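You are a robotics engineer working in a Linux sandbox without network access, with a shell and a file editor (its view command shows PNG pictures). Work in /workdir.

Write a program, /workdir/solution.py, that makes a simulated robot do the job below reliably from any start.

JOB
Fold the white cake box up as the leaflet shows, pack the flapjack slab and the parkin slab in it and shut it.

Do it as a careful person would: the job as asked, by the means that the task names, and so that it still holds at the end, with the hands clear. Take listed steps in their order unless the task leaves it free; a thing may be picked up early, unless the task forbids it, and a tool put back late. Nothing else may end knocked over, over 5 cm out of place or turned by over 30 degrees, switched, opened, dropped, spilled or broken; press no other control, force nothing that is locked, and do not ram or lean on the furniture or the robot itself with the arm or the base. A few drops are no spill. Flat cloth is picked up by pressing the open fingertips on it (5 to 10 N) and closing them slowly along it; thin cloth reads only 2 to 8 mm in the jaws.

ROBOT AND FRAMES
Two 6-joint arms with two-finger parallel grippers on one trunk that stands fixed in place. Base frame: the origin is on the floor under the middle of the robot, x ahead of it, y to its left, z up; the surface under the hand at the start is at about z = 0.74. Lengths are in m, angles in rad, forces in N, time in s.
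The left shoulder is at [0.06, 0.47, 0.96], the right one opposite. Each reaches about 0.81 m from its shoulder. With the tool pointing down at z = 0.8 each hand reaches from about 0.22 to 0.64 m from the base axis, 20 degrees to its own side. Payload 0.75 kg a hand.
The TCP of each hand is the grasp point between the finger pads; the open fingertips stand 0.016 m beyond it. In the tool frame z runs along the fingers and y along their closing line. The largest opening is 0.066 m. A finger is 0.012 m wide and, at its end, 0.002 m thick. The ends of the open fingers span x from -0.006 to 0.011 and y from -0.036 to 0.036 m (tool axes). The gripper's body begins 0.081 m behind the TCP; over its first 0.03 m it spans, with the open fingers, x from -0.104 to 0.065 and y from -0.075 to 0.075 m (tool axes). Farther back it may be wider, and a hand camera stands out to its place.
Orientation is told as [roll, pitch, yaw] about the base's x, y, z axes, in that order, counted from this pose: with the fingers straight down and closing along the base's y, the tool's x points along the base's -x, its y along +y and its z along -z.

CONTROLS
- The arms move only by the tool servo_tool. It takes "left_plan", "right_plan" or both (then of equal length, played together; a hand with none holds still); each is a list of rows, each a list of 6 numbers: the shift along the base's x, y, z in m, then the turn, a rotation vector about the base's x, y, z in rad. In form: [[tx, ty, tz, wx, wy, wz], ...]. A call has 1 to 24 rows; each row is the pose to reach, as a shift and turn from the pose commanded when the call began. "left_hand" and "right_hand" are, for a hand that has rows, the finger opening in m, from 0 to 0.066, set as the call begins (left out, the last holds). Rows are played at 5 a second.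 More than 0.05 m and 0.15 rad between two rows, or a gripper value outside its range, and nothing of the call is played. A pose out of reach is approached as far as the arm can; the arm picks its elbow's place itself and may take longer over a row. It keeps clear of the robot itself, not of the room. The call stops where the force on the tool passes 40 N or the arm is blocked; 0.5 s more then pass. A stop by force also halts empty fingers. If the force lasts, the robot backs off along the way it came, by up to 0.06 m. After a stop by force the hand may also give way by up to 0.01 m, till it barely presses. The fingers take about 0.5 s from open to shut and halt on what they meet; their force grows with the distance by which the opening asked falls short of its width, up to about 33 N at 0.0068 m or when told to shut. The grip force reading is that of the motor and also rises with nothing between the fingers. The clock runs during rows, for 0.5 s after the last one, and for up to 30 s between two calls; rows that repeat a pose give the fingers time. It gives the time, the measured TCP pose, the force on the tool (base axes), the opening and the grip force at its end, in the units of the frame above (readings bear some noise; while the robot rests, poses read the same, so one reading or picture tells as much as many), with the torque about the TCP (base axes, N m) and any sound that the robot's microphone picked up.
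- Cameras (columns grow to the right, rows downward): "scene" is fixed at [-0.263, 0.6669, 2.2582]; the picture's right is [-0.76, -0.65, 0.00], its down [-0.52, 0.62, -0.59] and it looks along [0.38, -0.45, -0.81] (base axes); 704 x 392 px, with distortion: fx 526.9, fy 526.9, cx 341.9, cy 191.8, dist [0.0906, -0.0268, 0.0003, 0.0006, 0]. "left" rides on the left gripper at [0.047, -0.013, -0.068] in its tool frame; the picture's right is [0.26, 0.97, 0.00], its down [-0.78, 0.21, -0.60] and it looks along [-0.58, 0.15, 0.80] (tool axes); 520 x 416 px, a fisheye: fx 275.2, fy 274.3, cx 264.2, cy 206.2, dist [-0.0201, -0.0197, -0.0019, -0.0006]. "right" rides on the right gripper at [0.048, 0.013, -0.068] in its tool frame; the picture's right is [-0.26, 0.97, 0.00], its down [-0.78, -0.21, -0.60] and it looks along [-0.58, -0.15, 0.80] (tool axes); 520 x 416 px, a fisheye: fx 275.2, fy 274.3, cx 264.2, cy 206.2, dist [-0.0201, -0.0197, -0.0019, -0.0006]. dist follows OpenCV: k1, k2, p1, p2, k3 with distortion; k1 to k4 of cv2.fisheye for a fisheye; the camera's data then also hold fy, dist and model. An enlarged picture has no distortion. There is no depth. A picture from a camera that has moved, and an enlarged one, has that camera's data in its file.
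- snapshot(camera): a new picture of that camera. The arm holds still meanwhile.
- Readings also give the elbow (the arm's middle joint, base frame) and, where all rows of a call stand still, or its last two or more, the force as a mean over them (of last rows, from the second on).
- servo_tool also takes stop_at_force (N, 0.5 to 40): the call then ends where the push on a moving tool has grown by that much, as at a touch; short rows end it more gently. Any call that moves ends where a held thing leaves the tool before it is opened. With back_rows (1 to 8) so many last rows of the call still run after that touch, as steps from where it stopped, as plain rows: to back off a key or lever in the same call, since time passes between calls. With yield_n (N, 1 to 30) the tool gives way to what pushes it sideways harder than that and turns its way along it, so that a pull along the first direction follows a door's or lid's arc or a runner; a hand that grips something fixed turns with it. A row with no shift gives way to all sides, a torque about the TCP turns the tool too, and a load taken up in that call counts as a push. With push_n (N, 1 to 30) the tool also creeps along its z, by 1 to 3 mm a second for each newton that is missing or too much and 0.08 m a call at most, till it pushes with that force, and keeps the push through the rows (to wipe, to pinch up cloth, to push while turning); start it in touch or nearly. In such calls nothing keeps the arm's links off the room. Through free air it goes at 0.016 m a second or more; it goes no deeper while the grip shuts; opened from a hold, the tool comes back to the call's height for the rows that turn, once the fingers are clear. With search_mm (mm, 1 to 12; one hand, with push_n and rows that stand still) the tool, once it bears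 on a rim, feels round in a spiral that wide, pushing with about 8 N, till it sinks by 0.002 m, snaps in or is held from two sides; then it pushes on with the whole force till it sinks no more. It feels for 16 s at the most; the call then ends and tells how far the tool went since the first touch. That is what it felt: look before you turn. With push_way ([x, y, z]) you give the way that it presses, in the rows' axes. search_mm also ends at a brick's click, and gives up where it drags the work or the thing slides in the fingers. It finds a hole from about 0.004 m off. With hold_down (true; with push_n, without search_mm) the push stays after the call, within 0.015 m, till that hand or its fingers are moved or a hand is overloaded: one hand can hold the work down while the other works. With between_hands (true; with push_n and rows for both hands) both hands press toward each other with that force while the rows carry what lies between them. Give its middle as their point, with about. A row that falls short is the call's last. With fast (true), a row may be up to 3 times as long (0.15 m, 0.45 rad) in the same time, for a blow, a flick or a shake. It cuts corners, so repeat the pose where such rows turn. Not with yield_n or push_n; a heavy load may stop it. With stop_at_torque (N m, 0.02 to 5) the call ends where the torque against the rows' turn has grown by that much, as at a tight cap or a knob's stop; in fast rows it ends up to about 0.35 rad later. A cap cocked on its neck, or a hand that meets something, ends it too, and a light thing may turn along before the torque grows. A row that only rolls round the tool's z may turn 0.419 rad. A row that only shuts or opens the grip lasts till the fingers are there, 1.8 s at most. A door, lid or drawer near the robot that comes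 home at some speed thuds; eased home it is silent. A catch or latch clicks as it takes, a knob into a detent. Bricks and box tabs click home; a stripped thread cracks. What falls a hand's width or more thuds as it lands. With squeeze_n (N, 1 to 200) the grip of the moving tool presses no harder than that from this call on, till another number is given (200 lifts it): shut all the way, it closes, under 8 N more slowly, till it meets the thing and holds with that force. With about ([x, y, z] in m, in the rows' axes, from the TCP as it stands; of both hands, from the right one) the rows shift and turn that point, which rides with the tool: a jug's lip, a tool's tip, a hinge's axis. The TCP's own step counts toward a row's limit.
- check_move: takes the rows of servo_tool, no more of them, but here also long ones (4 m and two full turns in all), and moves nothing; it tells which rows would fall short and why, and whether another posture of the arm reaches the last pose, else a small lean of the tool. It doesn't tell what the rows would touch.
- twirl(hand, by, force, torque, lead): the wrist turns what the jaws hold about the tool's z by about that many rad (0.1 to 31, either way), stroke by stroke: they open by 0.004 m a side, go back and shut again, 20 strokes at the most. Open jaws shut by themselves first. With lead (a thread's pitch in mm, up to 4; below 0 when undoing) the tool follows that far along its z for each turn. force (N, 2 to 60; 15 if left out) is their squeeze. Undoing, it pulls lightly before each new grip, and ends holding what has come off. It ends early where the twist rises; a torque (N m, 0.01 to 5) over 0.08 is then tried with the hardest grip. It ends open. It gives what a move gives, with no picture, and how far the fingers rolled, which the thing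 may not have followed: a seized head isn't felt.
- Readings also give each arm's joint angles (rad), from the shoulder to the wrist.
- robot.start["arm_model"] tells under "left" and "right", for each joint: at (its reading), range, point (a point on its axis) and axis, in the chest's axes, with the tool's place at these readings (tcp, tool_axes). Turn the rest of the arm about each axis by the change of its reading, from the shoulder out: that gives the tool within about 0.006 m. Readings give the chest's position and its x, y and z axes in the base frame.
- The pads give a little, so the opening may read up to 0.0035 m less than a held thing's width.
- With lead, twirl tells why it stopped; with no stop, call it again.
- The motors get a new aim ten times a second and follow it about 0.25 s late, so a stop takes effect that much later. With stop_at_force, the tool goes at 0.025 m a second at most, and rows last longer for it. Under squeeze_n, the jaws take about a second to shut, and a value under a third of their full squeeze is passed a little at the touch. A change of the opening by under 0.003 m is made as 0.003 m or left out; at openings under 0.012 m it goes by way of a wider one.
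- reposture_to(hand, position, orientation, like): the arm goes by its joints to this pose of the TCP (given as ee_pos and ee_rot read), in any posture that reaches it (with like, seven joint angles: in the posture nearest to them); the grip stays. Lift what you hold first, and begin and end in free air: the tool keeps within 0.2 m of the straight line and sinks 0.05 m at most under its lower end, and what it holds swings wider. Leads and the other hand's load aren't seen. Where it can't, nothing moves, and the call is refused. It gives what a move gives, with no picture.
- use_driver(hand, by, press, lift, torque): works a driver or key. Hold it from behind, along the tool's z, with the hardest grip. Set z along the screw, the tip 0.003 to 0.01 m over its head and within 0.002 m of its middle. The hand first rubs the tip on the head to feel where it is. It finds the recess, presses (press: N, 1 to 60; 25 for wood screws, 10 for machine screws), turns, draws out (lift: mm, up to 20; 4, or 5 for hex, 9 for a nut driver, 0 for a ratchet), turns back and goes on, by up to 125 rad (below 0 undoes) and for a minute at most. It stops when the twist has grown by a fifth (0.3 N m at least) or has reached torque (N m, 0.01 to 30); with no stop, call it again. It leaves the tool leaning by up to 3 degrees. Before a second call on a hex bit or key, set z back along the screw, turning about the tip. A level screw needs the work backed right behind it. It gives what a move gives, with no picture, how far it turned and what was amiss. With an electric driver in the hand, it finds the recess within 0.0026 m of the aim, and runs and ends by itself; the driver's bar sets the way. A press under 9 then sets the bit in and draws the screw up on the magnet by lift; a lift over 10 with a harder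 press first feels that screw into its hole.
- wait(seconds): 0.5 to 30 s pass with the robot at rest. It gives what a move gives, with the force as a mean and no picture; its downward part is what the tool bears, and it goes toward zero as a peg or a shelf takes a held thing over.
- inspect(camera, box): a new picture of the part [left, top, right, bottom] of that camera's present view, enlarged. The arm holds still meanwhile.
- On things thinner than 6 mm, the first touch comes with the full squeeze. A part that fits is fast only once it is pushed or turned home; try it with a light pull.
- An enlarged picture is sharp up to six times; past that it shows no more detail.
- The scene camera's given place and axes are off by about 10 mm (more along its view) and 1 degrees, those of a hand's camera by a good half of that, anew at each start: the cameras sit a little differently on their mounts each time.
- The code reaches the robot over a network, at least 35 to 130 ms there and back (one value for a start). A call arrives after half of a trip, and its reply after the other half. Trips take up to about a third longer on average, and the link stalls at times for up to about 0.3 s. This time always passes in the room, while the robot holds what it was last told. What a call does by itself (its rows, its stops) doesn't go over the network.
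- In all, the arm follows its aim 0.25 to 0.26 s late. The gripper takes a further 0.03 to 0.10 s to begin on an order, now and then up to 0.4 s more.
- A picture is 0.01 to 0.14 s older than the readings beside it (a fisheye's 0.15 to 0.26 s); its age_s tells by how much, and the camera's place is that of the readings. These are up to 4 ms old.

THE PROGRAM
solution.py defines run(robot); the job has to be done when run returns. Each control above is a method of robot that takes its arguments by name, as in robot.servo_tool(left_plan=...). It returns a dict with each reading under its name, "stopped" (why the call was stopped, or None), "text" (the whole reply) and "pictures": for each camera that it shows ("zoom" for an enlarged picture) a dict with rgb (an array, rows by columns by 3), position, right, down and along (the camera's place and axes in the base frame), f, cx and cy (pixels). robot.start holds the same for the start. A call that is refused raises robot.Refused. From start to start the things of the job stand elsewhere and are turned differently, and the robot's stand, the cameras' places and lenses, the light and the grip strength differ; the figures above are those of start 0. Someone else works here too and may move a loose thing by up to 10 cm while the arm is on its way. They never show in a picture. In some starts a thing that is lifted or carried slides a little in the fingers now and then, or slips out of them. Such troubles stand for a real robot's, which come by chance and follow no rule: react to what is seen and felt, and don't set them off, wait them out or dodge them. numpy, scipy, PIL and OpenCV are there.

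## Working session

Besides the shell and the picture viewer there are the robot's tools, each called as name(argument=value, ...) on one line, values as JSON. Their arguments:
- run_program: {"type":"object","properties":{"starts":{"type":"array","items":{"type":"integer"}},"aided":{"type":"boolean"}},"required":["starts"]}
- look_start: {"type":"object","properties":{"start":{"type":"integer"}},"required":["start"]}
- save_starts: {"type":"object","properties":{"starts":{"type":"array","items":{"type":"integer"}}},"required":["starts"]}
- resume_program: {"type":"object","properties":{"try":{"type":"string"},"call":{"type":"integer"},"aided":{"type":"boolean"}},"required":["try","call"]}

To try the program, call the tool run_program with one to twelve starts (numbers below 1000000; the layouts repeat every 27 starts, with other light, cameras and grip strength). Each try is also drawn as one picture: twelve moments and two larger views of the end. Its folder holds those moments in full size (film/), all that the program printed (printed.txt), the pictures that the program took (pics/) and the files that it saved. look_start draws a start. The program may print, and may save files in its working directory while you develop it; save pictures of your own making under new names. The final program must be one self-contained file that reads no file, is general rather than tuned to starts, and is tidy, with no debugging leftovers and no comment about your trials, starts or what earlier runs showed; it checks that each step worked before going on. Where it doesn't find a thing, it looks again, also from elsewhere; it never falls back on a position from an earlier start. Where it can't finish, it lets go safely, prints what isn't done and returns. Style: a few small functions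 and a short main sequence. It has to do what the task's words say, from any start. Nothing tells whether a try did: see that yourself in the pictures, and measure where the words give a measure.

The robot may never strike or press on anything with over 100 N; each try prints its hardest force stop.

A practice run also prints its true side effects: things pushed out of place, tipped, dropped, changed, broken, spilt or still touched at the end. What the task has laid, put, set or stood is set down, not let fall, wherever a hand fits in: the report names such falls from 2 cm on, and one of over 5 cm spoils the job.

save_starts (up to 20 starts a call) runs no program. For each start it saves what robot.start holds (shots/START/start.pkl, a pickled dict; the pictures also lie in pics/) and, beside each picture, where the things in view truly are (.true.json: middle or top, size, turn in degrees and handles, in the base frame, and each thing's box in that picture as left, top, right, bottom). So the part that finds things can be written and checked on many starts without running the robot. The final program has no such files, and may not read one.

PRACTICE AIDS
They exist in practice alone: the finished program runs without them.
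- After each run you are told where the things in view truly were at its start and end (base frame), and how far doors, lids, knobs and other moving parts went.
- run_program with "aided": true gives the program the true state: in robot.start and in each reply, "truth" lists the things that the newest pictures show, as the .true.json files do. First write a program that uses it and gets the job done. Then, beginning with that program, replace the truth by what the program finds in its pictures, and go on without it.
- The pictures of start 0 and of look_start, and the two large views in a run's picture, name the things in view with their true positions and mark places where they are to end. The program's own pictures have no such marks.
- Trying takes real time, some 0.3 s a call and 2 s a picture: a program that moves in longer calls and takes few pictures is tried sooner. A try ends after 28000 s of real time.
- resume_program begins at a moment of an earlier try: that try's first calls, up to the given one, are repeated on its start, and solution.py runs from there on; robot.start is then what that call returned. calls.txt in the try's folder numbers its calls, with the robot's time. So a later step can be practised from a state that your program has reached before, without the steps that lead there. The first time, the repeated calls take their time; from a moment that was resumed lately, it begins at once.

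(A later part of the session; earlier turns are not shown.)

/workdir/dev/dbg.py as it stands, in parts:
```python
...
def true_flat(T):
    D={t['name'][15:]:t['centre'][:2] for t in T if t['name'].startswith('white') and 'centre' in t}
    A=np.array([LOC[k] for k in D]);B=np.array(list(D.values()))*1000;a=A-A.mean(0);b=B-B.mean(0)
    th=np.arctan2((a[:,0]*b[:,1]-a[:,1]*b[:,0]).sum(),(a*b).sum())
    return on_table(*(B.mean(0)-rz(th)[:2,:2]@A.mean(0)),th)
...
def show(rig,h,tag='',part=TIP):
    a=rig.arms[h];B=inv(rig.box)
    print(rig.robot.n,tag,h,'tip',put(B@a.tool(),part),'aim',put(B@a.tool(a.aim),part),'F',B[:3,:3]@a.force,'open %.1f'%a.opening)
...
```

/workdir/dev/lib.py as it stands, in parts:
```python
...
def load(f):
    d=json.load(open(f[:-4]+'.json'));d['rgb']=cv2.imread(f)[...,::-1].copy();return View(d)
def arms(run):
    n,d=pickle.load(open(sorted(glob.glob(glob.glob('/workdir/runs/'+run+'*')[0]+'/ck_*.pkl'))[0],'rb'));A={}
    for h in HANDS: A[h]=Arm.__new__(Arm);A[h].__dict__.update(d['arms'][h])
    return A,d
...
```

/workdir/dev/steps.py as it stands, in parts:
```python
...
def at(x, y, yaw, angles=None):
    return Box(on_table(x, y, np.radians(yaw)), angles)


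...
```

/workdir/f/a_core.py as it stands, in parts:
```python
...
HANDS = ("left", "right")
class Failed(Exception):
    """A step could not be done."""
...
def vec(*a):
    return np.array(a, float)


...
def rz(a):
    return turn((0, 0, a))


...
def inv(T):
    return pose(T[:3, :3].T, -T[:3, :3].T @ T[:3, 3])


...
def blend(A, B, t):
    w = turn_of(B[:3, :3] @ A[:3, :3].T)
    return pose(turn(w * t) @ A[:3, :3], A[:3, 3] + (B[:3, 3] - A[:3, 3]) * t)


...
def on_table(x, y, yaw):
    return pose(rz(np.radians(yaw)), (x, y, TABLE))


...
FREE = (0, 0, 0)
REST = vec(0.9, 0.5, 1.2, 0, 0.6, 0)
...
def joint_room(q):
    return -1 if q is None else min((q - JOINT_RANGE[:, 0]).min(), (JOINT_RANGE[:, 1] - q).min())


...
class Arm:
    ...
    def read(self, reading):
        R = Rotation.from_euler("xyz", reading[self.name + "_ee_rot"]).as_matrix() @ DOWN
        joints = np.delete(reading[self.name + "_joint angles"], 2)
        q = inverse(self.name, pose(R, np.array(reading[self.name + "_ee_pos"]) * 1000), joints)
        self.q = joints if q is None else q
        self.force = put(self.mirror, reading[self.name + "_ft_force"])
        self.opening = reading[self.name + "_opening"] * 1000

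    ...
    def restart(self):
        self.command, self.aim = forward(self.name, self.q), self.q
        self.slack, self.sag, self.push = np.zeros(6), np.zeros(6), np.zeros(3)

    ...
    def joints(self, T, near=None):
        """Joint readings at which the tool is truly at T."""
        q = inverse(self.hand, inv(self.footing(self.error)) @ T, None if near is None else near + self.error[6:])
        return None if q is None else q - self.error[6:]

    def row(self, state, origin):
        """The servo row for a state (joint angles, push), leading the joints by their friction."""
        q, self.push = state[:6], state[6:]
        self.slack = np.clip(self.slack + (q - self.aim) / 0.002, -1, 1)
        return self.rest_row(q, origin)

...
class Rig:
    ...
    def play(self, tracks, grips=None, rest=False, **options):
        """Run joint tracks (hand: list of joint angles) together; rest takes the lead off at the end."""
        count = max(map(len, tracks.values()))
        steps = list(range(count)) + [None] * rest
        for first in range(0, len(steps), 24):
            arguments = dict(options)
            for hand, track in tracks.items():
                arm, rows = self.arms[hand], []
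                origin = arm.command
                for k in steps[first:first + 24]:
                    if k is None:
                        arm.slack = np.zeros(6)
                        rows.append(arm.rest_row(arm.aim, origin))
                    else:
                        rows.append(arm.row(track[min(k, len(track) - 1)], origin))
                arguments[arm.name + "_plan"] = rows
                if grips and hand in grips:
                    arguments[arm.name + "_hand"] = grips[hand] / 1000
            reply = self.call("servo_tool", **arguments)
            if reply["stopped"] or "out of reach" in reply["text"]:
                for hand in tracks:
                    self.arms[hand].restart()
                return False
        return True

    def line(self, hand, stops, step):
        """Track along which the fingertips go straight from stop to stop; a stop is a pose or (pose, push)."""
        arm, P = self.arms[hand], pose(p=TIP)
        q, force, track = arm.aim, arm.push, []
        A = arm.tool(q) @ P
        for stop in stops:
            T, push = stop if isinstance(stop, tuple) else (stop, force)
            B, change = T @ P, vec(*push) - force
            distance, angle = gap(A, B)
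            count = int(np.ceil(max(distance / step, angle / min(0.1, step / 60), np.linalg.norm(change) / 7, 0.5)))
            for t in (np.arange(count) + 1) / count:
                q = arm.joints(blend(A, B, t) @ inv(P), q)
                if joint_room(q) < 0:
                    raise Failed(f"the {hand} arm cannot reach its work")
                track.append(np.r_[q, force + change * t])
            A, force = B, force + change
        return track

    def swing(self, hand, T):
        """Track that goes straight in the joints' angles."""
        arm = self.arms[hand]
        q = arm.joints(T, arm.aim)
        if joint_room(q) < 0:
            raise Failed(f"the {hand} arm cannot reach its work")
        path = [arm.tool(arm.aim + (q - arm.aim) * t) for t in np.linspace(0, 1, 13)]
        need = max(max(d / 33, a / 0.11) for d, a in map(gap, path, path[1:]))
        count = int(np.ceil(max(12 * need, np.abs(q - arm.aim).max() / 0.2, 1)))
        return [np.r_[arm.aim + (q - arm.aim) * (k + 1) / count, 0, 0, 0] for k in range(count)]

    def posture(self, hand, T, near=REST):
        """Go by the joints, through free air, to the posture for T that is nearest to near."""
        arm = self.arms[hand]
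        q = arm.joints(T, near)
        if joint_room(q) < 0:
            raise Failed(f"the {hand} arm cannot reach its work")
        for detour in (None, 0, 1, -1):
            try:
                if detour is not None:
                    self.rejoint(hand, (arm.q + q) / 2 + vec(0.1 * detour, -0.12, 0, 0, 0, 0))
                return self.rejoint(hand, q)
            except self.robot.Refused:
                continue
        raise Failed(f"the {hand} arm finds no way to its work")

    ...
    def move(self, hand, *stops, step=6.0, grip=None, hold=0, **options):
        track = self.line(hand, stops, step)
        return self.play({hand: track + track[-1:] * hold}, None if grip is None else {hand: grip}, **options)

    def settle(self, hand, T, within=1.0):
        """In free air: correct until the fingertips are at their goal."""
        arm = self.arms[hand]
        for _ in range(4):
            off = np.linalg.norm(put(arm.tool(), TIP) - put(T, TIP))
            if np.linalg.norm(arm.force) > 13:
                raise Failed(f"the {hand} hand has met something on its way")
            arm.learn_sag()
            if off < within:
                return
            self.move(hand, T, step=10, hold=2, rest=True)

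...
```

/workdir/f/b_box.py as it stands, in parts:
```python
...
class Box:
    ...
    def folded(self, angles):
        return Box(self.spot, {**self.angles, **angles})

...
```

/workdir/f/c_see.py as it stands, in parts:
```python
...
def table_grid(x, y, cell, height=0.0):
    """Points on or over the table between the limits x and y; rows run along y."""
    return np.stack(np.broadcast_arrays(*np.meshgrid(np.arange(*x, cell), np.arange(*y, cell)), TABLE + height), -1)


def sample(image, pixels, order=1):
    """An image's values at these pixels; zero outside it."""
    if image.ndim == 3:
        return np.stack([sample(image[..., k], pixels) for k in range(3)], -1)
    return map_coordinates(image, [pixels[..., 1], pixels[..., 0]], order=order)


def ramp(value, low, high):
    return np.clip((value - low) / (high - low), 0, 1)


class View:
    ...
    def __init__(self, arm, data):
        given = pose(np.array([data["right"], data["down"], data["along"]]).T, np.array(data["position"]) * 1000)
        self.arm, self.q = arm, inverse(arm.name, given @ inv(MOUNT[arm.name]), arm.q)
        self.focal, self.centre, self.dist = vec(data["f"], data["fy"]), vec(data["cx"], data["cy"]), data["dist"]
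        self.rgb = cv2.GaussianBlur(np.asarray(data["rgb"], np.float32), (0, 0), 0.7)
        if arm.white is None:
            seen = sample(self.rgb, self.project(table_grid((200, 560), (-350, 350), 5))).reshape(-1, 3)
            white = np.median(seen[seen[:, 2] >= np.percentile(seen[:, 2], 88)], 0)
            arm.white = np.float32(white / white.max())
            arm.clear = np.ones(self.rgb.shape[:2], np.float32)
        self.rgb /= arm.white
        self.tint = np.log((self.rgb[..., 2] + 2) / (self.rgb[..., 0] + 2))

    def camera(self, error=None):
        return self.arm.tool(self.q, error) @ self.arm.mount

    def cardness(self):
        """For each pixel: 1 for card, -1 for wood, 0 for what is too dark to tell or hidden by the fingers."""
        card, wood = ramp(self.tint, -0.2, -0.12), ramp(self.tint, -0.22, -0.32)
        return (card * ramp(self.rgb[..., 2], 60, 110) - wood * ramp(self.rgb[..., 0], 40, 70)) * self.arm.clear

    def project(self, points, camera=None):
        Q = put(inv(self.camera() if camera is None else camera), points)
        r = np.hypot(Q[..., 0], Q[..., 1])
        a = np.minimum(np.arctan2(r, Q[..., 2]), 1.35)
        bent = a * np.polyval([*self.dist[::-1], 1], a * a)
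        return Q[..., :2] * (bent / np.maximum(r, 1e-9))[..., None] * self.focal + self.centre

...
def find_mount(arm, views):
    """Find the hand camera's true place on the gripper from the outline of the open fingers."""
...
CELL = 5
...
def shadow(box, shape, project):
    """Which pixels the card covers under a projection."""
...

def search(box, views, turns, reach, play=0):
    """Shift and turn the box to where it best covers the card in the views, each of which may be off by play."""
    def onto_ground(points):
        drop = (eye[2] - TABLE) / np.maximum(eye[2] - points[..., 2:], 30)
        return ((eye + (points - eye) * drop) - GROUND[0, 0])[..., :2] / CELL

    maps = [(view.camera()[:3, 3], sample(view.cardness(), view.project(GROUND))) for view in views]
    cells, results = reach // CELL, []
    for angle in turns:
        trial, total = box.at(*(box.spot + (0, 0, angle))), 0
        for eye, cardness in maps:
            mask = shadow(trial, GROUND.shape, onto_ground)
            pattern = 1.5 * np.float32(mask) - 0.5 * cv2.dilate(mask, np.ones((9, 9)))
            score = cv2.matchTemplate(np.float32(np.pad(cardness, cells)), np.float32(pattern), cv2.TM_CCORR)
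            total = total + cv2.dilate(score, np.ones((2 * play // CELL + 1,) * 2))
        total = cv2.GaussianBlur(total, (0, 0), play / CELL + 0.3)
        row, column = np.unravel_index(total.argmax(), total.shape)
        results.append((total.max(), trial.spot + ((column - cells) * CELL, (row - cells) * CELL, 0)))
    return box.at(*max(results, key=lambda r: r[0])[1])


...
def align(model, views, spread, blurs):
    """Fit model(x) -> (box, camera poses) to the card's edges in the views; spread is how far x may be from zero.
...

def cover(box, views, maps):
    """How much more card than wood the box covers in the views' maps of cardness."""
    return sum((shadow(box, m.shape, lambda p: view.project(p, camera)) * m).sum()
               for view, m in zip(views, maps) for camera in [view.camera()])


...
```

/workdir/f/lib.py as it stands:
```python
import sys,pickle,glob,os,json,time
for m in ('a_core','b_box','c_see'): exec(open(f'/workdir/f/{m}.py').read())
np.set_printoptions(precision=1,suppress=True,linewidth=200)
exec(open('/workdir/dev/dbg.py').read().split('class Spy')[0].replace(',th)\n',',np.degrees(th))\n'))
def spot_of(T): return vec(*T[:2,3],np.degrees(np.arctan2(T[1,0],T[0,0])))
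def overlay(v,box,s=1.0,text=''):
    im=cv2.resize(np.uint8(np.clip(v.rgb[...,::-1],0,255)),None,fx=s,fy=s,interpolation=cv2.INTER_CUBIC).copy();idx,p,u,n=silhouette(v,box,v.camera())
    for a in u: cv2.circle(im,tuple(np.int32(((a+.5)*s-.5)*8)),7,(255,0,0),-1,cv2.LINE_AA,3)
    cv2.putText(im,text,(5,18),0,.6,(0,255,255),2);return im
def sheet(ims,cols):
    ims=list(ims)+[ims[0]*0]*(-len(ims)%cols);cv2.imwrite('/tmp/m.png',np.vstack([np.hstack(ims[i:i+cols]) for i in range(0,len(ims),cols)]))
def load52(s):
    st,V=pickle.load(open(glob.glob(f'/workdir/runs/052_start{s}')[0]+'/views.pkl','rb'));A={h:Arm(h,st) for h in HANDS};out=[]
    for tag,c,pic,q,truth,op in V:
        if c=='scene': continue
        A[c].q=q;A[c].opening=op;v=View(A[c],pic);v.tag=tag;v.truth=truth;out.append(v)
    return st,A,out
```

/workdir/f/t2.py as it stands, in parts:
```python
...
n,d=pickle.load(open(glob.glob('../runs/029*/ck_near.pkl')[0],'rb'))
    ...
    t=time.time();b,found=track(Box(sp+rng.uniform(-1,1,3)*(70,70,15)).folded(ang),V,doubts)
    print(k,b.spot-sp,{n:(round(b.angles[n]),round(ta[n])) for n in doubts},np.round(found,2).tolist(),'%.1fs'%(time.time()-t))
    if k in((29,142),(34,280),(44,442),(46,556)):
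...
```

View /tmp/m.png

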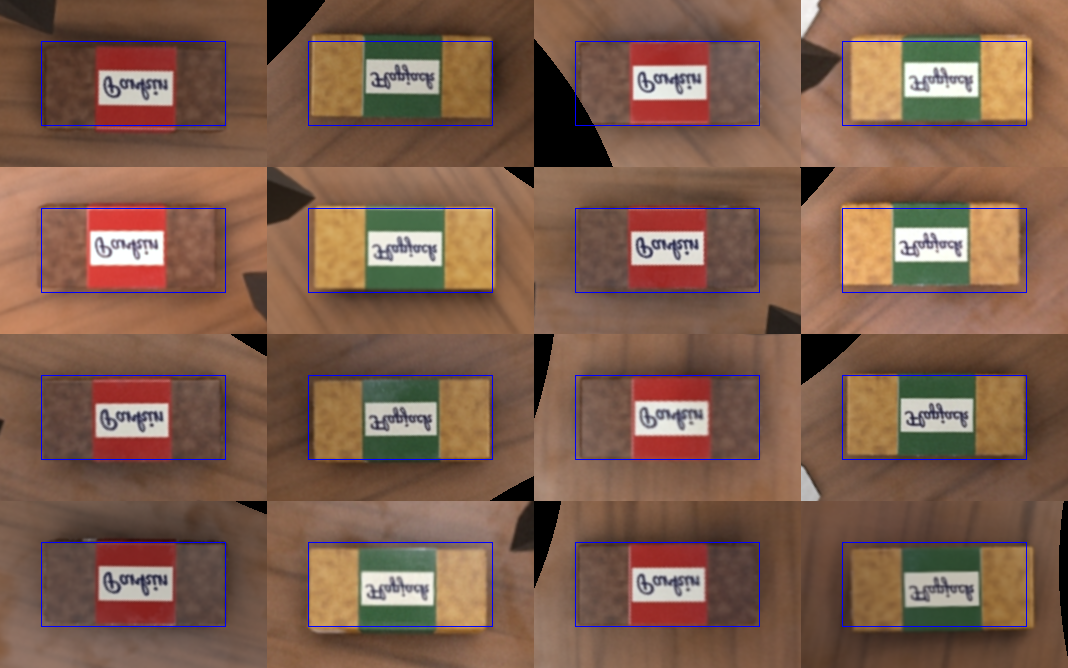

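```bash
cd /workdir/dev; cat chk.py c11.py; tail -n 45 ../runs/051_start11/printed.txt | cut -c1-170
```

```text
import sys
for m in ('core','box'): exec(open(f'/workdir/dev/{m}.py').read())
from scipy.spatial import cKDTree
np.set_printoptions(precision=0,suppress=True,linewidth=220)
def cuboid(x,y,z,d=9):
    g=[np.linspace(a,b,max(2,int(abs(b-a)/d)+1)) for a,b in (x,y,z)];P=np.stack(np.meshgrid(*g,indexing='ij'),-1);m=np.ones(P.shape[:3],bool);m[1:-1,1:-1,1:-1]=0;return P[m]
def fingers(w):
    out=[]
    for d in np.arange(0,81,4.):
        x0,x1=-1.5-min(d,65)*.352,8.3+min(d,55)*.204;y0=d*.094;y1=1.8+min(d,55)*.422
        for s in(-1,1): out+=[(x,s*(w/2+y),15-d) for x in np.linspace(x0,x1,4) for y in(y0,y1)]
    return np.array(out)
def body(h):
    s=SIGN[h]
    return np.r_[cuboid((-20,20),(-75,75),(-106,-81)),cuboid((40,64),(s*13-13,s*13+13),(-99,-72)),cuboid((20,45),(-10,10),(-110,-90)),cuboid((-116,-65),(-21,21),(-143,-100)),cuboid((-65,-40),(-12,12),(-130,-110)),cuboid((-40,12),(-30,30),(-138,-106)),cuboid((-22,22),(-26,26),(-220,-138))]
BODY={h:body(h) for h in HANDS}
def links(h,q):
    s=SIGN[h];up=rz(s*q[0])@ry(q[1]);e=SHOULDER[h]+up@UPPER_ARM;w=e+FOREARM*(up@ry(q[2]-np.pi/2))[:,0];c=np.linspace(e,w,20)
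    return np.concatenate([c+26*d for d in np.r_[np.eye(3),-np.eye(3)]])
def card_dist(box,P,skip=()):
    best=(999,'')
    for n,(_,_,_,o) in PANELS.items():
        if n in skip: continue
        Q=put(inv(box.place(n)),P);z=abs(Q[:,2]-1.5)-1.5;k=np.where(z<min(best[0],40))[0]
        lo,hi=o.min(0),o.max(0);d=np.linalg.norm(np.maximum(np.maximum(lo-Q[k,:2],Q[k,:2]-hi),0),axis=1)
        if len(k):
            m=np.hypot(d,np.maximum(z[k],0)).min()
            if m<best[0]: best=(m,n)
    return best
def card_points(box): return np.concatenate([put(box.place(n),np.c_[o,np.full(len(o),1.5)]) for n,(_,_,_,o) in PANELS.items()])
def leaflet(P,foot): return (foot+0.6*(P[:,2]-TABLE)-P[:,0]).min()*.86
def plate(P): return np.hypot(np.maximum(P[:,0]-172,0),np.maximum(np.maximum(P[:,2]-833,768-P[:,2]),0)).min()
LIM=dict(reach=30,room=10,j5=15,table=15,plate=35,leaf=25,card=10,fcard=3,hands=35,bleaf=20,bplate=20)
def check(tag,seq,foot=540,verbose=False,quiet=False):
    """seq: list of (box, {hand:(T,w,skip)})"""
    W={};last={}
    def low(k,v,i,note=''):
        if k not in W or v<W[k][0]: W[k]=(v,i,note)
    Q={h:[] for h in HANDS}
    for i,(box,H) in enumerate(seq):
        pts={}
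        for h,(T,w,skip) in H.items():
            if h in last and h in seq[i-1][1]:
                for t in (.2,.4,.6,.8):
                    q=inverse(h,blend(seq[i-1][1][h][0],T,t),last[h])
                    if q is not None: last[h]=q;low(h[0].upper()+'j5',abs(np.degrees(q[4])),i)
            q=inverse(h,T,last.get(h,np.array([.9,.5,1.2,0,.6,0])));c=h[0].upper()
            wr=np.linalg.norm(T[:3,3]-HAND*T[:3,2]-SHOULDER[h]);low(c+'reach',590-wr,i)
            B=put(T,BODY[h]);F=put(T,fingers(w));A=np.r_[B,F]
            if q is not None:
                r=np.minimum(q-JOINT_RANGE[:,0],JOINT_RANGE[:,1]-q);low(c+'room',np.degrees(r.min()),i,'j%d'%(r.argmin()+1));last[h]=q;Q[h].append(q);A=np.r_[A,links(h,q)];low(c+'j5',abs(np.degrees(q[4])),i)
            low(c+'table',B[:,2].min()-TABLE,i);low(c+'tip',F[:,2].min()-TABLE,i);low(c+'plate',plate(A),i);low(c+'leaf',leaflet(A,foot),i);pts[h]=A
            if box is not None:
                d,n=card_dist(box,B);low(c+'card',d,i,n);d,n=card_dist(box,F,skip);low(c+'fcard',d,i,n)
        if len(pts)==2: low('hands',cKDTree(pts['left']).query(pts['right'])[0].min(),i)
        if box is not None: P=card_points(box);low('bleaf',leaflet(P,foot),i);low('bplate',plate(P),i);low('bz',P[:,2].min()-TABLE-1.5,i)
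    sc={k:v/LIM.get(k,LIM.get(k[1:])) for k,(v,i,n) in W.items() if k in LIM or k[1:] in LIM}
    if quiet: return -np.log(np.exp(-5*np.array(list(sc.values()))).sum())/5
    print(tag,' '.join(f'{k}={v:.0f}@{i}{n}' for k,(v,i,n) in W.items() if sc.get(k,9)<1.6))
    if verbose:
        for h in HANDS:
            if Q[h]: print('   ',h,np.degrees(Q[h][0]),np.degrees(Q[h][-1]))
    return W

def optimise(tag,f,x0,sd,n=260,foot=540,seed=0):
    rng=np.random.default_rng(seed);x=np.array(x0,float);sd=np.array(sd,float);best=check('',f(*x),foot,quiet=True)
    for i in range(n):
        y=x+sd*rng.normal(size=len(x))*(rng.random(len(x))<.5)*(1-.8*i/n);v=check('',f(*y),foot,quiet=True)
        if v>best: x,best=y,v
    check(f'{tag} {best:.2f} {x}',f(*x),foot,True);return x
F,K='right','left';ALL=list(PANELS)
def at(x,y,yaw,angles={}): return Box(on_table(x,y,np.radians(yaw))).changed(angles=angles)
def tilted(b,point,axis,deg,angles={}): return b.changed(b.pose@spin(np.eye(4),point,axis,deg),angles)
exec(open('/workdir/dev/c6.py').read().split("def seq(")[0])
LIM.update(bleaf=12,bplate=15)
def seq(name,ang,roll,rock,hroll,tip,top,X,Y,yaw,al,sl,ti,px,py,hh,ht):
    b=at(X,Y,yaw,ang)
    E=Edge(b,name,al,roll,rock,sl,ti);C=E.catching()
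    t=b.changed(spin(b.pose,put(b.pose,(0,76.5,1.5)),-b.pose[:3,0],tip),{'back wall':tip})
    H=b.pose@tool_at((px,py,4),lean(hh,ht,hroll))
    S=[((raised(C[0][0],50),0),0),(C[0],0),(C[4],5),(C[5],5)]+[(E.pushing(a),a) for a in (45,90,top)]
    return [(t.changed(angles={name:g}),{F:(H,44,['lid','base']),K:(s[0],44,[name,'lid','base','back wall'])}) for s,g in S]
def job(a):
    name,ang,roll,rock,hroll,tip,top,x0,foot=a
    side='side' in name;wing='wing' in name
    lo=np.array([315,-200,-20,-50 if side else 185 if wing else -40,-35,5,-40,-50 if side else 145,45,0]);hi=np.array([440,100,20,50 if side else 232 if wing else 40,35,30,40,55 if side else 245,135,42])
    f=lambda x:seq(name,ang,roll,rock,hroll,tip,top,*x)
    def score(x):
        off=abs(x[3]-x[7 if side or wing else 6]);hx=put(at(*x[:3]).pose,(x[6],x[7],0))[0]
        return min(check('',f(x),foot,quiet=True),2.0)-0.003*max(off-30,0)-0.02*max(305-hx,0)
    rng=np.random.default_rng(1);sd=np.array([15,25,6,12,10,6,12,15,15,8.]);x=np.array(x0,float);best=score(x);n=260
    for i in range(n):
        y=np.clip(x+sd*rng.normal(size=10)*(rng.random(10)<.4)*(1-.7*i/n),lo,hi);v=score(y)
        if v>best: x,best=y,v
    check(f'{name} roll{roll} rock{rock} hroll{hroll} {best:.2f} {x}',f(x),foot)
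if __name__=='__main__':
  J=[]
  for hroll in (0,180):
    J.append(('far side',{},-90,-1,hroll,0,150,(325,67,12,30,-30,17,-20,-30,90,33),535))
    J.append(('near side',{'far side':85},-90,1,hroll,0,150,(415,20,5,10,15,25,25,-45,90,33),535))
    J.append(('far wing',A,-90,-1,hroll,45,160,(329,-85,5,232,-23,21,-15,162,90,27),535))
    J.append(('near wing',{**A,'far wing':90},-90,1,hroll,45,160,(425,-165,2,231,17,22,20,170,90,27),535))
    J.append(('flap',{**A,'far wing':90,'near wing':90},90,1,hroll,45,145,(371,-142,0,0,5,30,0,150,90,22),535))
  with Pool(2) as p: p.map(job,J,1)
41 start |  | [335.6   4.    0. ] [0.  0.  1.3]
48 pressed |  | [335.5   4.1   0. ] [0.  0.  1.3]
    48 pressed r [-14.7 -44.9   5.4] off [ 0.2 -0.8 -0.4] F [-4.1 -6.1 18.1] M [-0.05, 0.15, -0.04] w 44.2 0.2
51 dragged |  | [336.3  63.    0. ] [0.  0.  7.4]
    51 dragged r [-14.2 -41.8   5.3] off [ 8.4 -3.9 -0.5] F [-1.2 -9.4 16.4] M [-0.16, 0.13, 0.02] w 44.2 0.0
54 held |  | [336.3  63.    0. ] [0.  0.  7.4]
    54 held r [-14.3 -41.5   5.4] off [-0.1  0.3 -0.4] F [-0.2  0.8 24.4] M [0.02, 0.36, -0.15] w 43.9 0.1
   by hand [327.4  67.2 739.8] [-0.3 -0.5 18.4]
    60 0 0.1 tip [137.8  25.2   0.7] off [-0.1 -0.8  0.7] F [-1.7  2.3  4.1]
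    62 1 0.1 tip [129.7  25.7   0.4] off [-0.2 -0.3  0.4] F [ 9.6 -5.  -1.4]
    64 2 0.3 tip [125.1  28.2   1.1] off [-5.2  1.6  1.1] F [14.2  1.  -1.8]
    66 3 4.8 tip [124.4  29.1   4.6] off [-6.   2.4 -0.4] F [14.   0.1 -3.2]
    68 4 4.7 tip [124.4  29.6   4.3] off [-6.   2.9 -0.7] F [14.5  0.2 -2. ]
    70 5 9.0 tip [124.   26.4   7.2] off [-7.   8.7 -4.6] F [ 1.1  9.7 -0.1]
    72 6 27.2 tip [119.9  22.7  20.9] off [-6.2  5.1 -2.4] F [-0.7  8.5  0.4]
    74 7 40.6 tip [114.6  20.5  30.7] off [-3.5  3.1 -2.6] F [10.5 -1.2 -7. ]
    76 top 135.8 tip [37.7 22.7 35.9] off [2.5 1.2 2.9] F [1.9 1.2 8.7]
    80 held 141.0 tip [36.8 22.  32.9] off [ 1.7  0.3 -0. ] F [ 1.4  4.8 11.7]
89 far | R=83 | [333.3  63.7   0. ] [0.  0.  8.9]
CHECKPOINT far 89
97 pressed |  | [333.4  63.7   0. ] [0.  0.  8.8]
    97 pressed r [ 13.4 -37.8   5.5] off [ 0.4  0.2 -0.3] F [-3.7 -2.7 14.9] M [0.07, 0.18, -0.09] w 44.0 0.2
100 dragged |  | [400.3  25.6   0. ] [ 0.   0.  10.7]
    100 dragged r [ 19.7 -43.4   5. ] off [-9.2  8.1 -0.8] F [-6.9  1.8 14.6] M [-0.01, 0.21, -0.08] w 44.3 0.5
103 held |  | [400.3  25.5   0. ] [ 0.   0.  10.7]
    103 held r [ 19.6 -44.1   5.1] off [-0.1 -1.  -0.7] F [ 4.3  4.5 19.3] M [0.0, 0.38, -0.03] w 43.9 0.0
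   by hand [410.4  22.  738.9] [-0.8 -0.4  6.1]
    110 0 0.0 tip [-138.1    4.9    0.7] off [-0.1 -0.1  0.7] F [ 1.7 -1.6  6.1]
    112 1 0.0 tip [-132.5    5.     0.8] off [-2.4 -0.5  0.8] F [-4.8  3.   1.1]
    114 2 0.1 tip [-121.6    6.7    1. ] off [7.9 3.2 1. ] F [-11.3   3.6   2.3]
    116 3 4.8 tip [-121.5    6.9    4.5] off [ 8.   3.5 -0.5] F [-2.8 -6.7 -4.7]
    118 4 6.8 tip [-121.5    6.9    6.2] off [8.  3.4 1.2] F [-7.   1.5 -3. ]
    120 5 10.9 tip [-119.3    4.1    9.4] off [ 8.7 10.1 -2.4] F [-7.7  6.3 -5. ]
    122 6 25.0 tip [-116.     2.5   20.6] off [ 7.8  8.2 -2.8] F [-2.8 -4.9 -7. ]
    124 7 33.2 tip [-114.1    0.9   28.4] off [ 2.4  5.6 -5. ] F [-3.2  0.7 -8. ]
    126 top 70.1 tip [-58.6  -4.1  25.2] off [-23.5  -9.1  -5.3] F [-9.7  3.6  4. ]
    130 held 102.8 tip [-31.1   2.2  29.2] off [ 2.3  2.2 -1.3] F [-7.4 -0.2 -3.6]
139 near |  | [427.3  21.3   3.5] [-0.4  4.4  0.6]
CHECKPOINT near 139
```

```bash
cd /workdir/f; ls; python3 - <<'E'
import json,glob,numpy as np
for s in range(27):
    D={}
    for f in glob.glob(f'../shots/{s}/**/*.true.json',recursive=True):
        j=json.load(open(f))
        for t in (j if isinstance(j,list) else j['things']): D[t['name']]=t
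    if s==0: print(list(D)[-4:]);print([D[k] for k in D if 'leaf' in k or 'box' not in k and 'slab' not in k][:2])
E
head -20 ../runs/045_start11/printed.txt | cut -c1-220
```

```text
a_core.py
b_box.py
c_see.py
lib.py
t0.py
t1.py
t2.py
t3.py
['white cake box left side', 'white cake box wall top', 'white cake box right side', 'white cake box inner wall']
[]
483 slid | R=89 Rf=90? Rb=85 front=89 top=88 inner=91 back=36 Rw=88 flap=75 L=89 Lf=90? Lb=84 Lw=90 | [334.  -20.1   0. ] [0. 0. 0.]
    489 slab l [211.  328.4   9.8] off [ 0.7 -0.4  0.3] F [ 4.4 -0.3 -0.8] M [-0.03, 0.09, -0.05] w 0.1 0.1
494 carried | R=89 Rf=90? Rb=85 front=89 top=88 inner=91 back=36 Rw=88 flap=75 L=89 Lf=90? Lb=84 Lw=90? | [334.  -20.1   0. ] [0. 0. 0.]
    494 carried l [-34.2   1.8 178.5] off [-2.2 -1.1  1.5] F [-4.1  7.1 -0.7] M [-0.09, -0.03, -0.03] w 0.1 0.0
502 set | R=89 Rf=90? Rb=85 front=89 top=88 inner=91 back=36 Rw=88 flap=75 L=89 Lf=90? Lb=84 Lw=90? | [334.  -20.1   0. ] [0. 0. 0.]
    502 set l [-31.1   3.4  13.2] off [0.9 0.5 1.2] F [ 0.2 -0.2  2.4] M [0.04, 0.05, -0.03] w 0.1 0.1
    509 slab r [ 234.7 -430.7    9.8] off [0.3 0.2 0.2] F [-3.4  0.3 -0.1] M [0.0, -0.03, -0.06] w 49.0 2.6
514 carried | R=89 Rf=90? Rb=85 front=89 top=88 inner=91 back=36 Rw=88 flap=75 L=89 Lf=90? Lb=84 Lw=90 | [334.  -20.1   0. ] [0. 0. 0.]
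    514 carried r [30.9  3.4 85.8] off [ 0.4  0.4 -1.2] F [-5.5 -5.3  0. ] M [0.04, -0.05, -0.04] w 49.0 2.6
524 set | R=89 Rf=90? Rb=85 front=89 top=88 inner=91 back=36 Rw=88 flap=75 L=89 Lf=90? Lb=84 Lw=90 | [334.  -20.1   0. ] [0. 0. 0.]
    524 set r [30.2  1.9 12.8] off [-0.3 -1.1  0.8] F [1.3 0.4 3.7] M [-0.11, 0.04, 0.03] w 49.0 3.2
530 packed | R=89 Rf=90? Rb=85 front=89 top=88 inner=91 back=36 Rw=88 flap=75 L=89 Lf=90? Lb=84 Lw=90 | [334.  -20.1   0. ] [0. 0. 0.]
CHECKPOINT packed 530
```

```bash
cd /workdir/f; python3 - <<'E'
def rep(a,b):
    global s
    assert s.count(a)==1,a
    s=s.replace(a,b)
s=open('a_core.py').read()
rep('''                    self.arms[hand].restart()
                return False
        return True
''','''                    self.arms[hand].restart()
                raise Failed(reply["stopped"] or "a pose is out of reach")
''')
rep('''    def swing(self, hand, T):
        """Track that goes straight in the joints' angles."""
        arm = self.arms[hand]
        q = arm.joints(T, arm.aim)
        if joint_room(q) < 0:
            raise Failed(f"the {hand} arm cannot reach its work")
''','''    def swing(self, hand, q, grip=None):
        """Go through free air, straight in the joints' angles."""
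        arm = self.arms[hand]
''')
rep('''        return [np.r_[arm.aim + (q - arm.aim) * (k + 1) / count, 0, 0, 0] for k in range(count)]

    def posture(self, hand, T, near=REST):
        """Go by the joints, through free air, to the posture for T that is nearest to near."""
        arm = self.arms[hand]
        q = arm.joints(T, near)
        if joint_room(q) < 0:
            raise Failed(f"the {hand} arm cannot reach its work")
''','''        track = [np.r_[arm.aim + (q - arm.aim) * min((k + 1) / count, 1), FREE] for k in range(count + 2)]
        self.play({hand: track}, None if grip is None else {hand: grip}, rest=True)

    def posture(self, hand, q):
        """Go through free air to these joint angles, in whichever posture the wrist is now."""
        arm = self.arms[hand]
''')
rep('''                q = arm.joints(blend(A, B, t) @ inv(P), q)
                if joint_room(q) < 0:
                    raise Failed(f"the {hand} arm cannot reach its work")
''','''                q = arm.reachable(blend(A, B, t) @ inv(P), q)
''')
rep('''    def row(self, state''','''    def reachable(self, T, near):
        q = self.joints(T, near)
        if joint_room(q) < 0:
            raise Failed(f"the {self.name} arm cannot reach its work")
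        return q

    def row(self, state''')
rep('f"the {hand} arm finds','f"the {arm.name} arm finds');rep('f"the {hand} hand has met','f"the {arm.name} hand has met')
rep("        return self.play({hand: track + track[-1:] * hold}","        self.play({hand: track + track[-1:] * hold}")
open('a_core.py','w').write(s)
s=open('c_see.py').read()
rep('''        total = cv2.GaussianBlur(total, (0, 0), play / CELL + 0.3)
''','''        total = cv2.GaussianBlur(total, (0, 0), play / CELL + 0.3)
        total[cells, cells] += inertia
''')
rep('''def search(box, views, turns, reach, play=0):
    """Shift and turn the box to where it best covers the card in the views, each of which may be off by play."""''',
'''def search(box, views, turns, reach, play=0, inertia=0):
    """Shift and turn the box to where it best covers the card in the views, each of which may be off by play.
    It is shifted only for a gain of more than inertia cells."""''')
s=s[:s.index('def cover(')]+'''def cover(box, views):
    """By how many pixels the box covers more card than wood."""
    return sum((shadow(box, view.rgb.shape, lambda p: view.project(p, camera)) * view.cardness()).sum()
               for view in views for camera in [view.camera()])


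def track(box, views, doubts):
    """The box as the views show it, and how much of its outline they show.
    doubts tells by how many degrees panels may be off their angles in box."""
    def model(x):
        angles = {name: box.angles[name] + d for name, d in zip(doubts, x[3:])}
        return box.at(*(box.spot + x[:3])).folded(angles), [view.camera() for view in views]

    expected = box.angles
    for turns, reach in ((range(-48, 49, 4), 200), (range(-6, 7, 2), 40), (range(-2, 3, 2), 15)):
        box = search(box, views, turns, reach)
        for name in [name for name in doubts if doubts[name] > 10]:
            trials = [box.folded({name: a}) for a in np.arange(0, 105, 4.0)]
            box = max(trials, key=lambda b: cover(b, views) - 40 * abs(b.angles[name] - expected[name]) / doubts[name])
    x, found = align(model, views, np.r_[8, 8, 3, np.minimum(list(doubts.values()), 6)], (4, 2.5, 1.5, 1, 1))
    return model(x)[0], np.mean(found)


# ---------------------------------------------------------------- finding the slabs

SLAB = vec(110, 50, 20)
BANDS = {"parkin slab": ((1, -2, 1), 0.35, 0.6), "flapjack slab": ((-1, 1, 0), 0.0, 0.15)}  # a mix of log R, G, B and its limits


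def find_slab(view, name, x, y, cell):
    """The best match for a slab's band and label between the limits x and y: its score and its spot."""
    grid = table_grid(x, y, cell, SLAB[2] + 1)
    shades = np.log(sample(view.rgb, view.project(grid)) + 4)
    mix, low, high = BANDS[name]
    band = np.float32(ramp(shades @ mix, low, high) * (shades.max(2) > np.log(40)))
    label = np.float32(ramp(shades[..., 2] - shades[..., 0], -0.3, -0.15) * ramp(shades[..., 2], np.log(80), np.log(120)))
    around, results = table_grid((-44, 44 + cell), (-44, 44 + cell), cell), []
    for yaw in np.arange(0, 180, 2.0):
        u, v, _ = np.moveaxis(np.abs(around @ rz(np.radians(yaw))), 2, 0)
        inside = ramp(u, 24.5, 22.5) * ramp(v, 26, 24)
        parts = [inside * ramp(v, 9.5, 11.5), inside * ramp(v, 11.5, 9.5), ramp(u, 22.5, 24.5) * (u < 34) * (v < 25)]
        stripes, middle, ends = (np.float32(part / part.sum()) for part in parts)
        score = np.sqrt(np.maximum(cv2.filter2D(band, -1, stripes - ends - middle / 2), 0) * (cv2.filter2D(label, -1, middle - ends) + 0.2).clip(0))
        row, column = np.unravel_index(score.argmax(), score.shape)
        results.append((score.max(), vec(*grid[row, column, :2], yaw)))
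    return max(results, key=lambda r: r[0])
'''
rep('''        self.tint = np.log((self.rgb[..., 2] + 2) / (self.rgb[..., 0] + 2))
''','''        tint = np.log((self.rgb[..., 2] + 2) / (self.rgb[..., 0] + 2))
        card = ramp(tint, -0.2, -0.12) * ramp(self.rgb[..., 2], 60, 110)
        self.kind = card - ramp(tint, -0.22, -0.32) * ramp(self.rgb[..., 0], 40, 70)
''')
rep('''        card, wood = ramp(self.tint, -0.2, -0.12), ramp(self.tint, -0.22, -0.32)
        return (card * ramp(self.rgb[..., 2], 60, 110) - wood * ramp(self.rgb[..., 0], 40, 70)) * self.arm.clear''','''        return self.kind * self.arm.clear''')
open('c_see.py','w').write(s)
E
cat > t4.py <<'E'
from lib import *
for s in (0,5,7,12,14,18,23,25):
    st,A,V=load52(s);C=[v for v in V if isinstance(v.tag,int)];sp,e=pickle.load(open(f'/tmp/cal{s}.pkl','rb'));B=true_flat(st['truth']);G=on_table(*sp)@inv(B);out=[]
    for h,x,n in zip(HANDS,e,('parkin slab','flapjack slab')):
        find_mount(A[h],[v for v in C if v.arm is A[h]]);A[h].error=x
        v,o=[[v for v in V if v.tag==k and v.arm is A[h]][0] for k in ('slab','over')];t=[t for t in v.truth if t['name']==n][0]
        tr=spot_of(G@on_table(*vec(*t['centre'][:2])*1000,t['yaw']));d=lambda r:'%.2f %s'%(r[0],np.r_[(r[1]-tr)[:2],(r[1][2]-tr[2]+90)%180-90])
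        t0=time.time();r=find_slab(o,n,(150,720),(-620,620),4);t0=time.time()-t0
        wrong=max(find_slab(w,[k for k in BANDS if k!=n][0],(150,720),(0,620) if h=='left' else (-620,0),4)[0] for w in (o,v))
        out+=[d(r),d(find_slab(v,n,(tr[0]-130,tr[0]+130),(tr[1]-130,tr[1]+130),2)),'wrong %.2f |'%wrong]
    print(s,*out,'%.1f'%t0)
E
python3 t4.py; sed -i 's/np.round(found,2).tolist()/round(found,2)/' t2.py; python3 t2.py
```

```text
0 0.00 [-438.6 -849.6  -87.2] 0.92 [-2.   0.   0.8] wrong 0.41 | 0.91 [-3.8 -1.  -1.2] 0.95 [-4.  -4.   0.8] wrong 0.00 | 0.5
5 0.46 [ 7.   6.6 -1.7] 0.93 [-2.   0.   0.3] wrong 0.18 | 0.91 [-4.4 -1.  -0.7] 0.97 [-4.  -2.  -0.7] wrong 0.00 | 0.5
7 0.93 [-3.9  4.1  0.2] 0.96 [-4.   4.   0.2] wrong 0.14 | 0.92 [-1.7 -1.6  0.2] 1.00 [-2.   0.   0.2] wrong 0.00 | 0.5
12 0.97 [-2.2  2.  -0.2] 0.90 [ 0.   0.  -0.2] wrong 0.29 | 0.32 [  4.5 -11.4  -1.2] 0.98 [-6.   0.   0.8] wrong 0.00 | 0.5
14 0.91 [ 0.9  2.5 -0.8] 0.91 [ 0.   0.  -0.8] wrong 0.24 | 0.95 [-0.7 -1.2  0.2] 0.92 [0.  0.  0.2] wrong 0.05 | 0.5
18 0.52 [10.4  1.   0.1] 0.96 [2.  0.  0.1] wrong 0.19 | 0.93 [-1.   1.3 -0.9] 0.93 [ 0.  -2.   1.1] wrong 0.02 | 0.5
23 0.00 [ -108.1 -1030.9   -75. ] 0.90 [-2. -2.  1.] wrong 0.08 | 0.91 [-3.2 -0.9 -0. ] 0.97 [-4. -2. -0.] wrong 0.00 | 0.5
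25 0.85 [-1.2  3.5  2.4] 0.93 [-2.   0.   0.4] wrong 0.08 | 0.92 [-1.2 -2.  -2.6] 0.98 [-2.   0.  -0.6] wrong 0.00 | 0.5
(51, 40) [-0.   0.   0.1] {} 0.96 0.4s
(51, 88) [-1.1 -0.7 -0.1] {'far side': (86, 83)} 0.86 0.8s
(29, 142) [-0.5 -1.   0.1] {'far side': (86, 81), 'near side': (84, 82)} 0.94 0.9s
(27, 131) [-0.7  1.9 -0. ] {'far side': (62, 60)} 0.63 0.8s
(34, 247) [-0.2  0.1  0.2] {'front wall': (89, 89)} 0.78 0.8s
(34, 280) [ 0.5 -0.2  0.3] {'far back ear': (84, 86), 'near back ear': (83, 80)} 0.73 1.2s
(40, 314) [-1.2 -0.1  0.2] {'base': (38, 38)} 0.57 0.8s
(41, 390) [-0.9 -2.2  0.1] {'base': (38, 37), 'far wing': (93, 88)} 0.83 0.8s
(40, 353) [-0.3 -0.5  0.1] {'base': (37, 37), 'far wing': (93, 0)} 0.83 0.8s
(43, 401) [-2.8 -4.1  0.1] {'base': (38, 37), 'near wing': (92, 90)} 0.81 0.7s
(44, 442) [-1.  -3.   0.1] {'base': (37, 37), 'flap': (80, 75)} 0.73 0.8s
(44, 470) [-0.3  2.3 -0.4] {'back wall': (36, 36), 'flap': (78, 75)} 0.65 0.8s
(46, 556) [ 0.2 -0.9  0.1] {'back wall': (35, 36), 'flap': (78, 75)} 0.95 0.4s
(50, 620) [-0.5 -0.5  0.5] {'back wall': (90, 87), 'lid': (97, 93)} 0.68 0.8s
(46, 602) [ 1.1  1.7 -0.7] {'back wall': (33, 45), 'lid': (31, 23)} 0.26 1.3s
```

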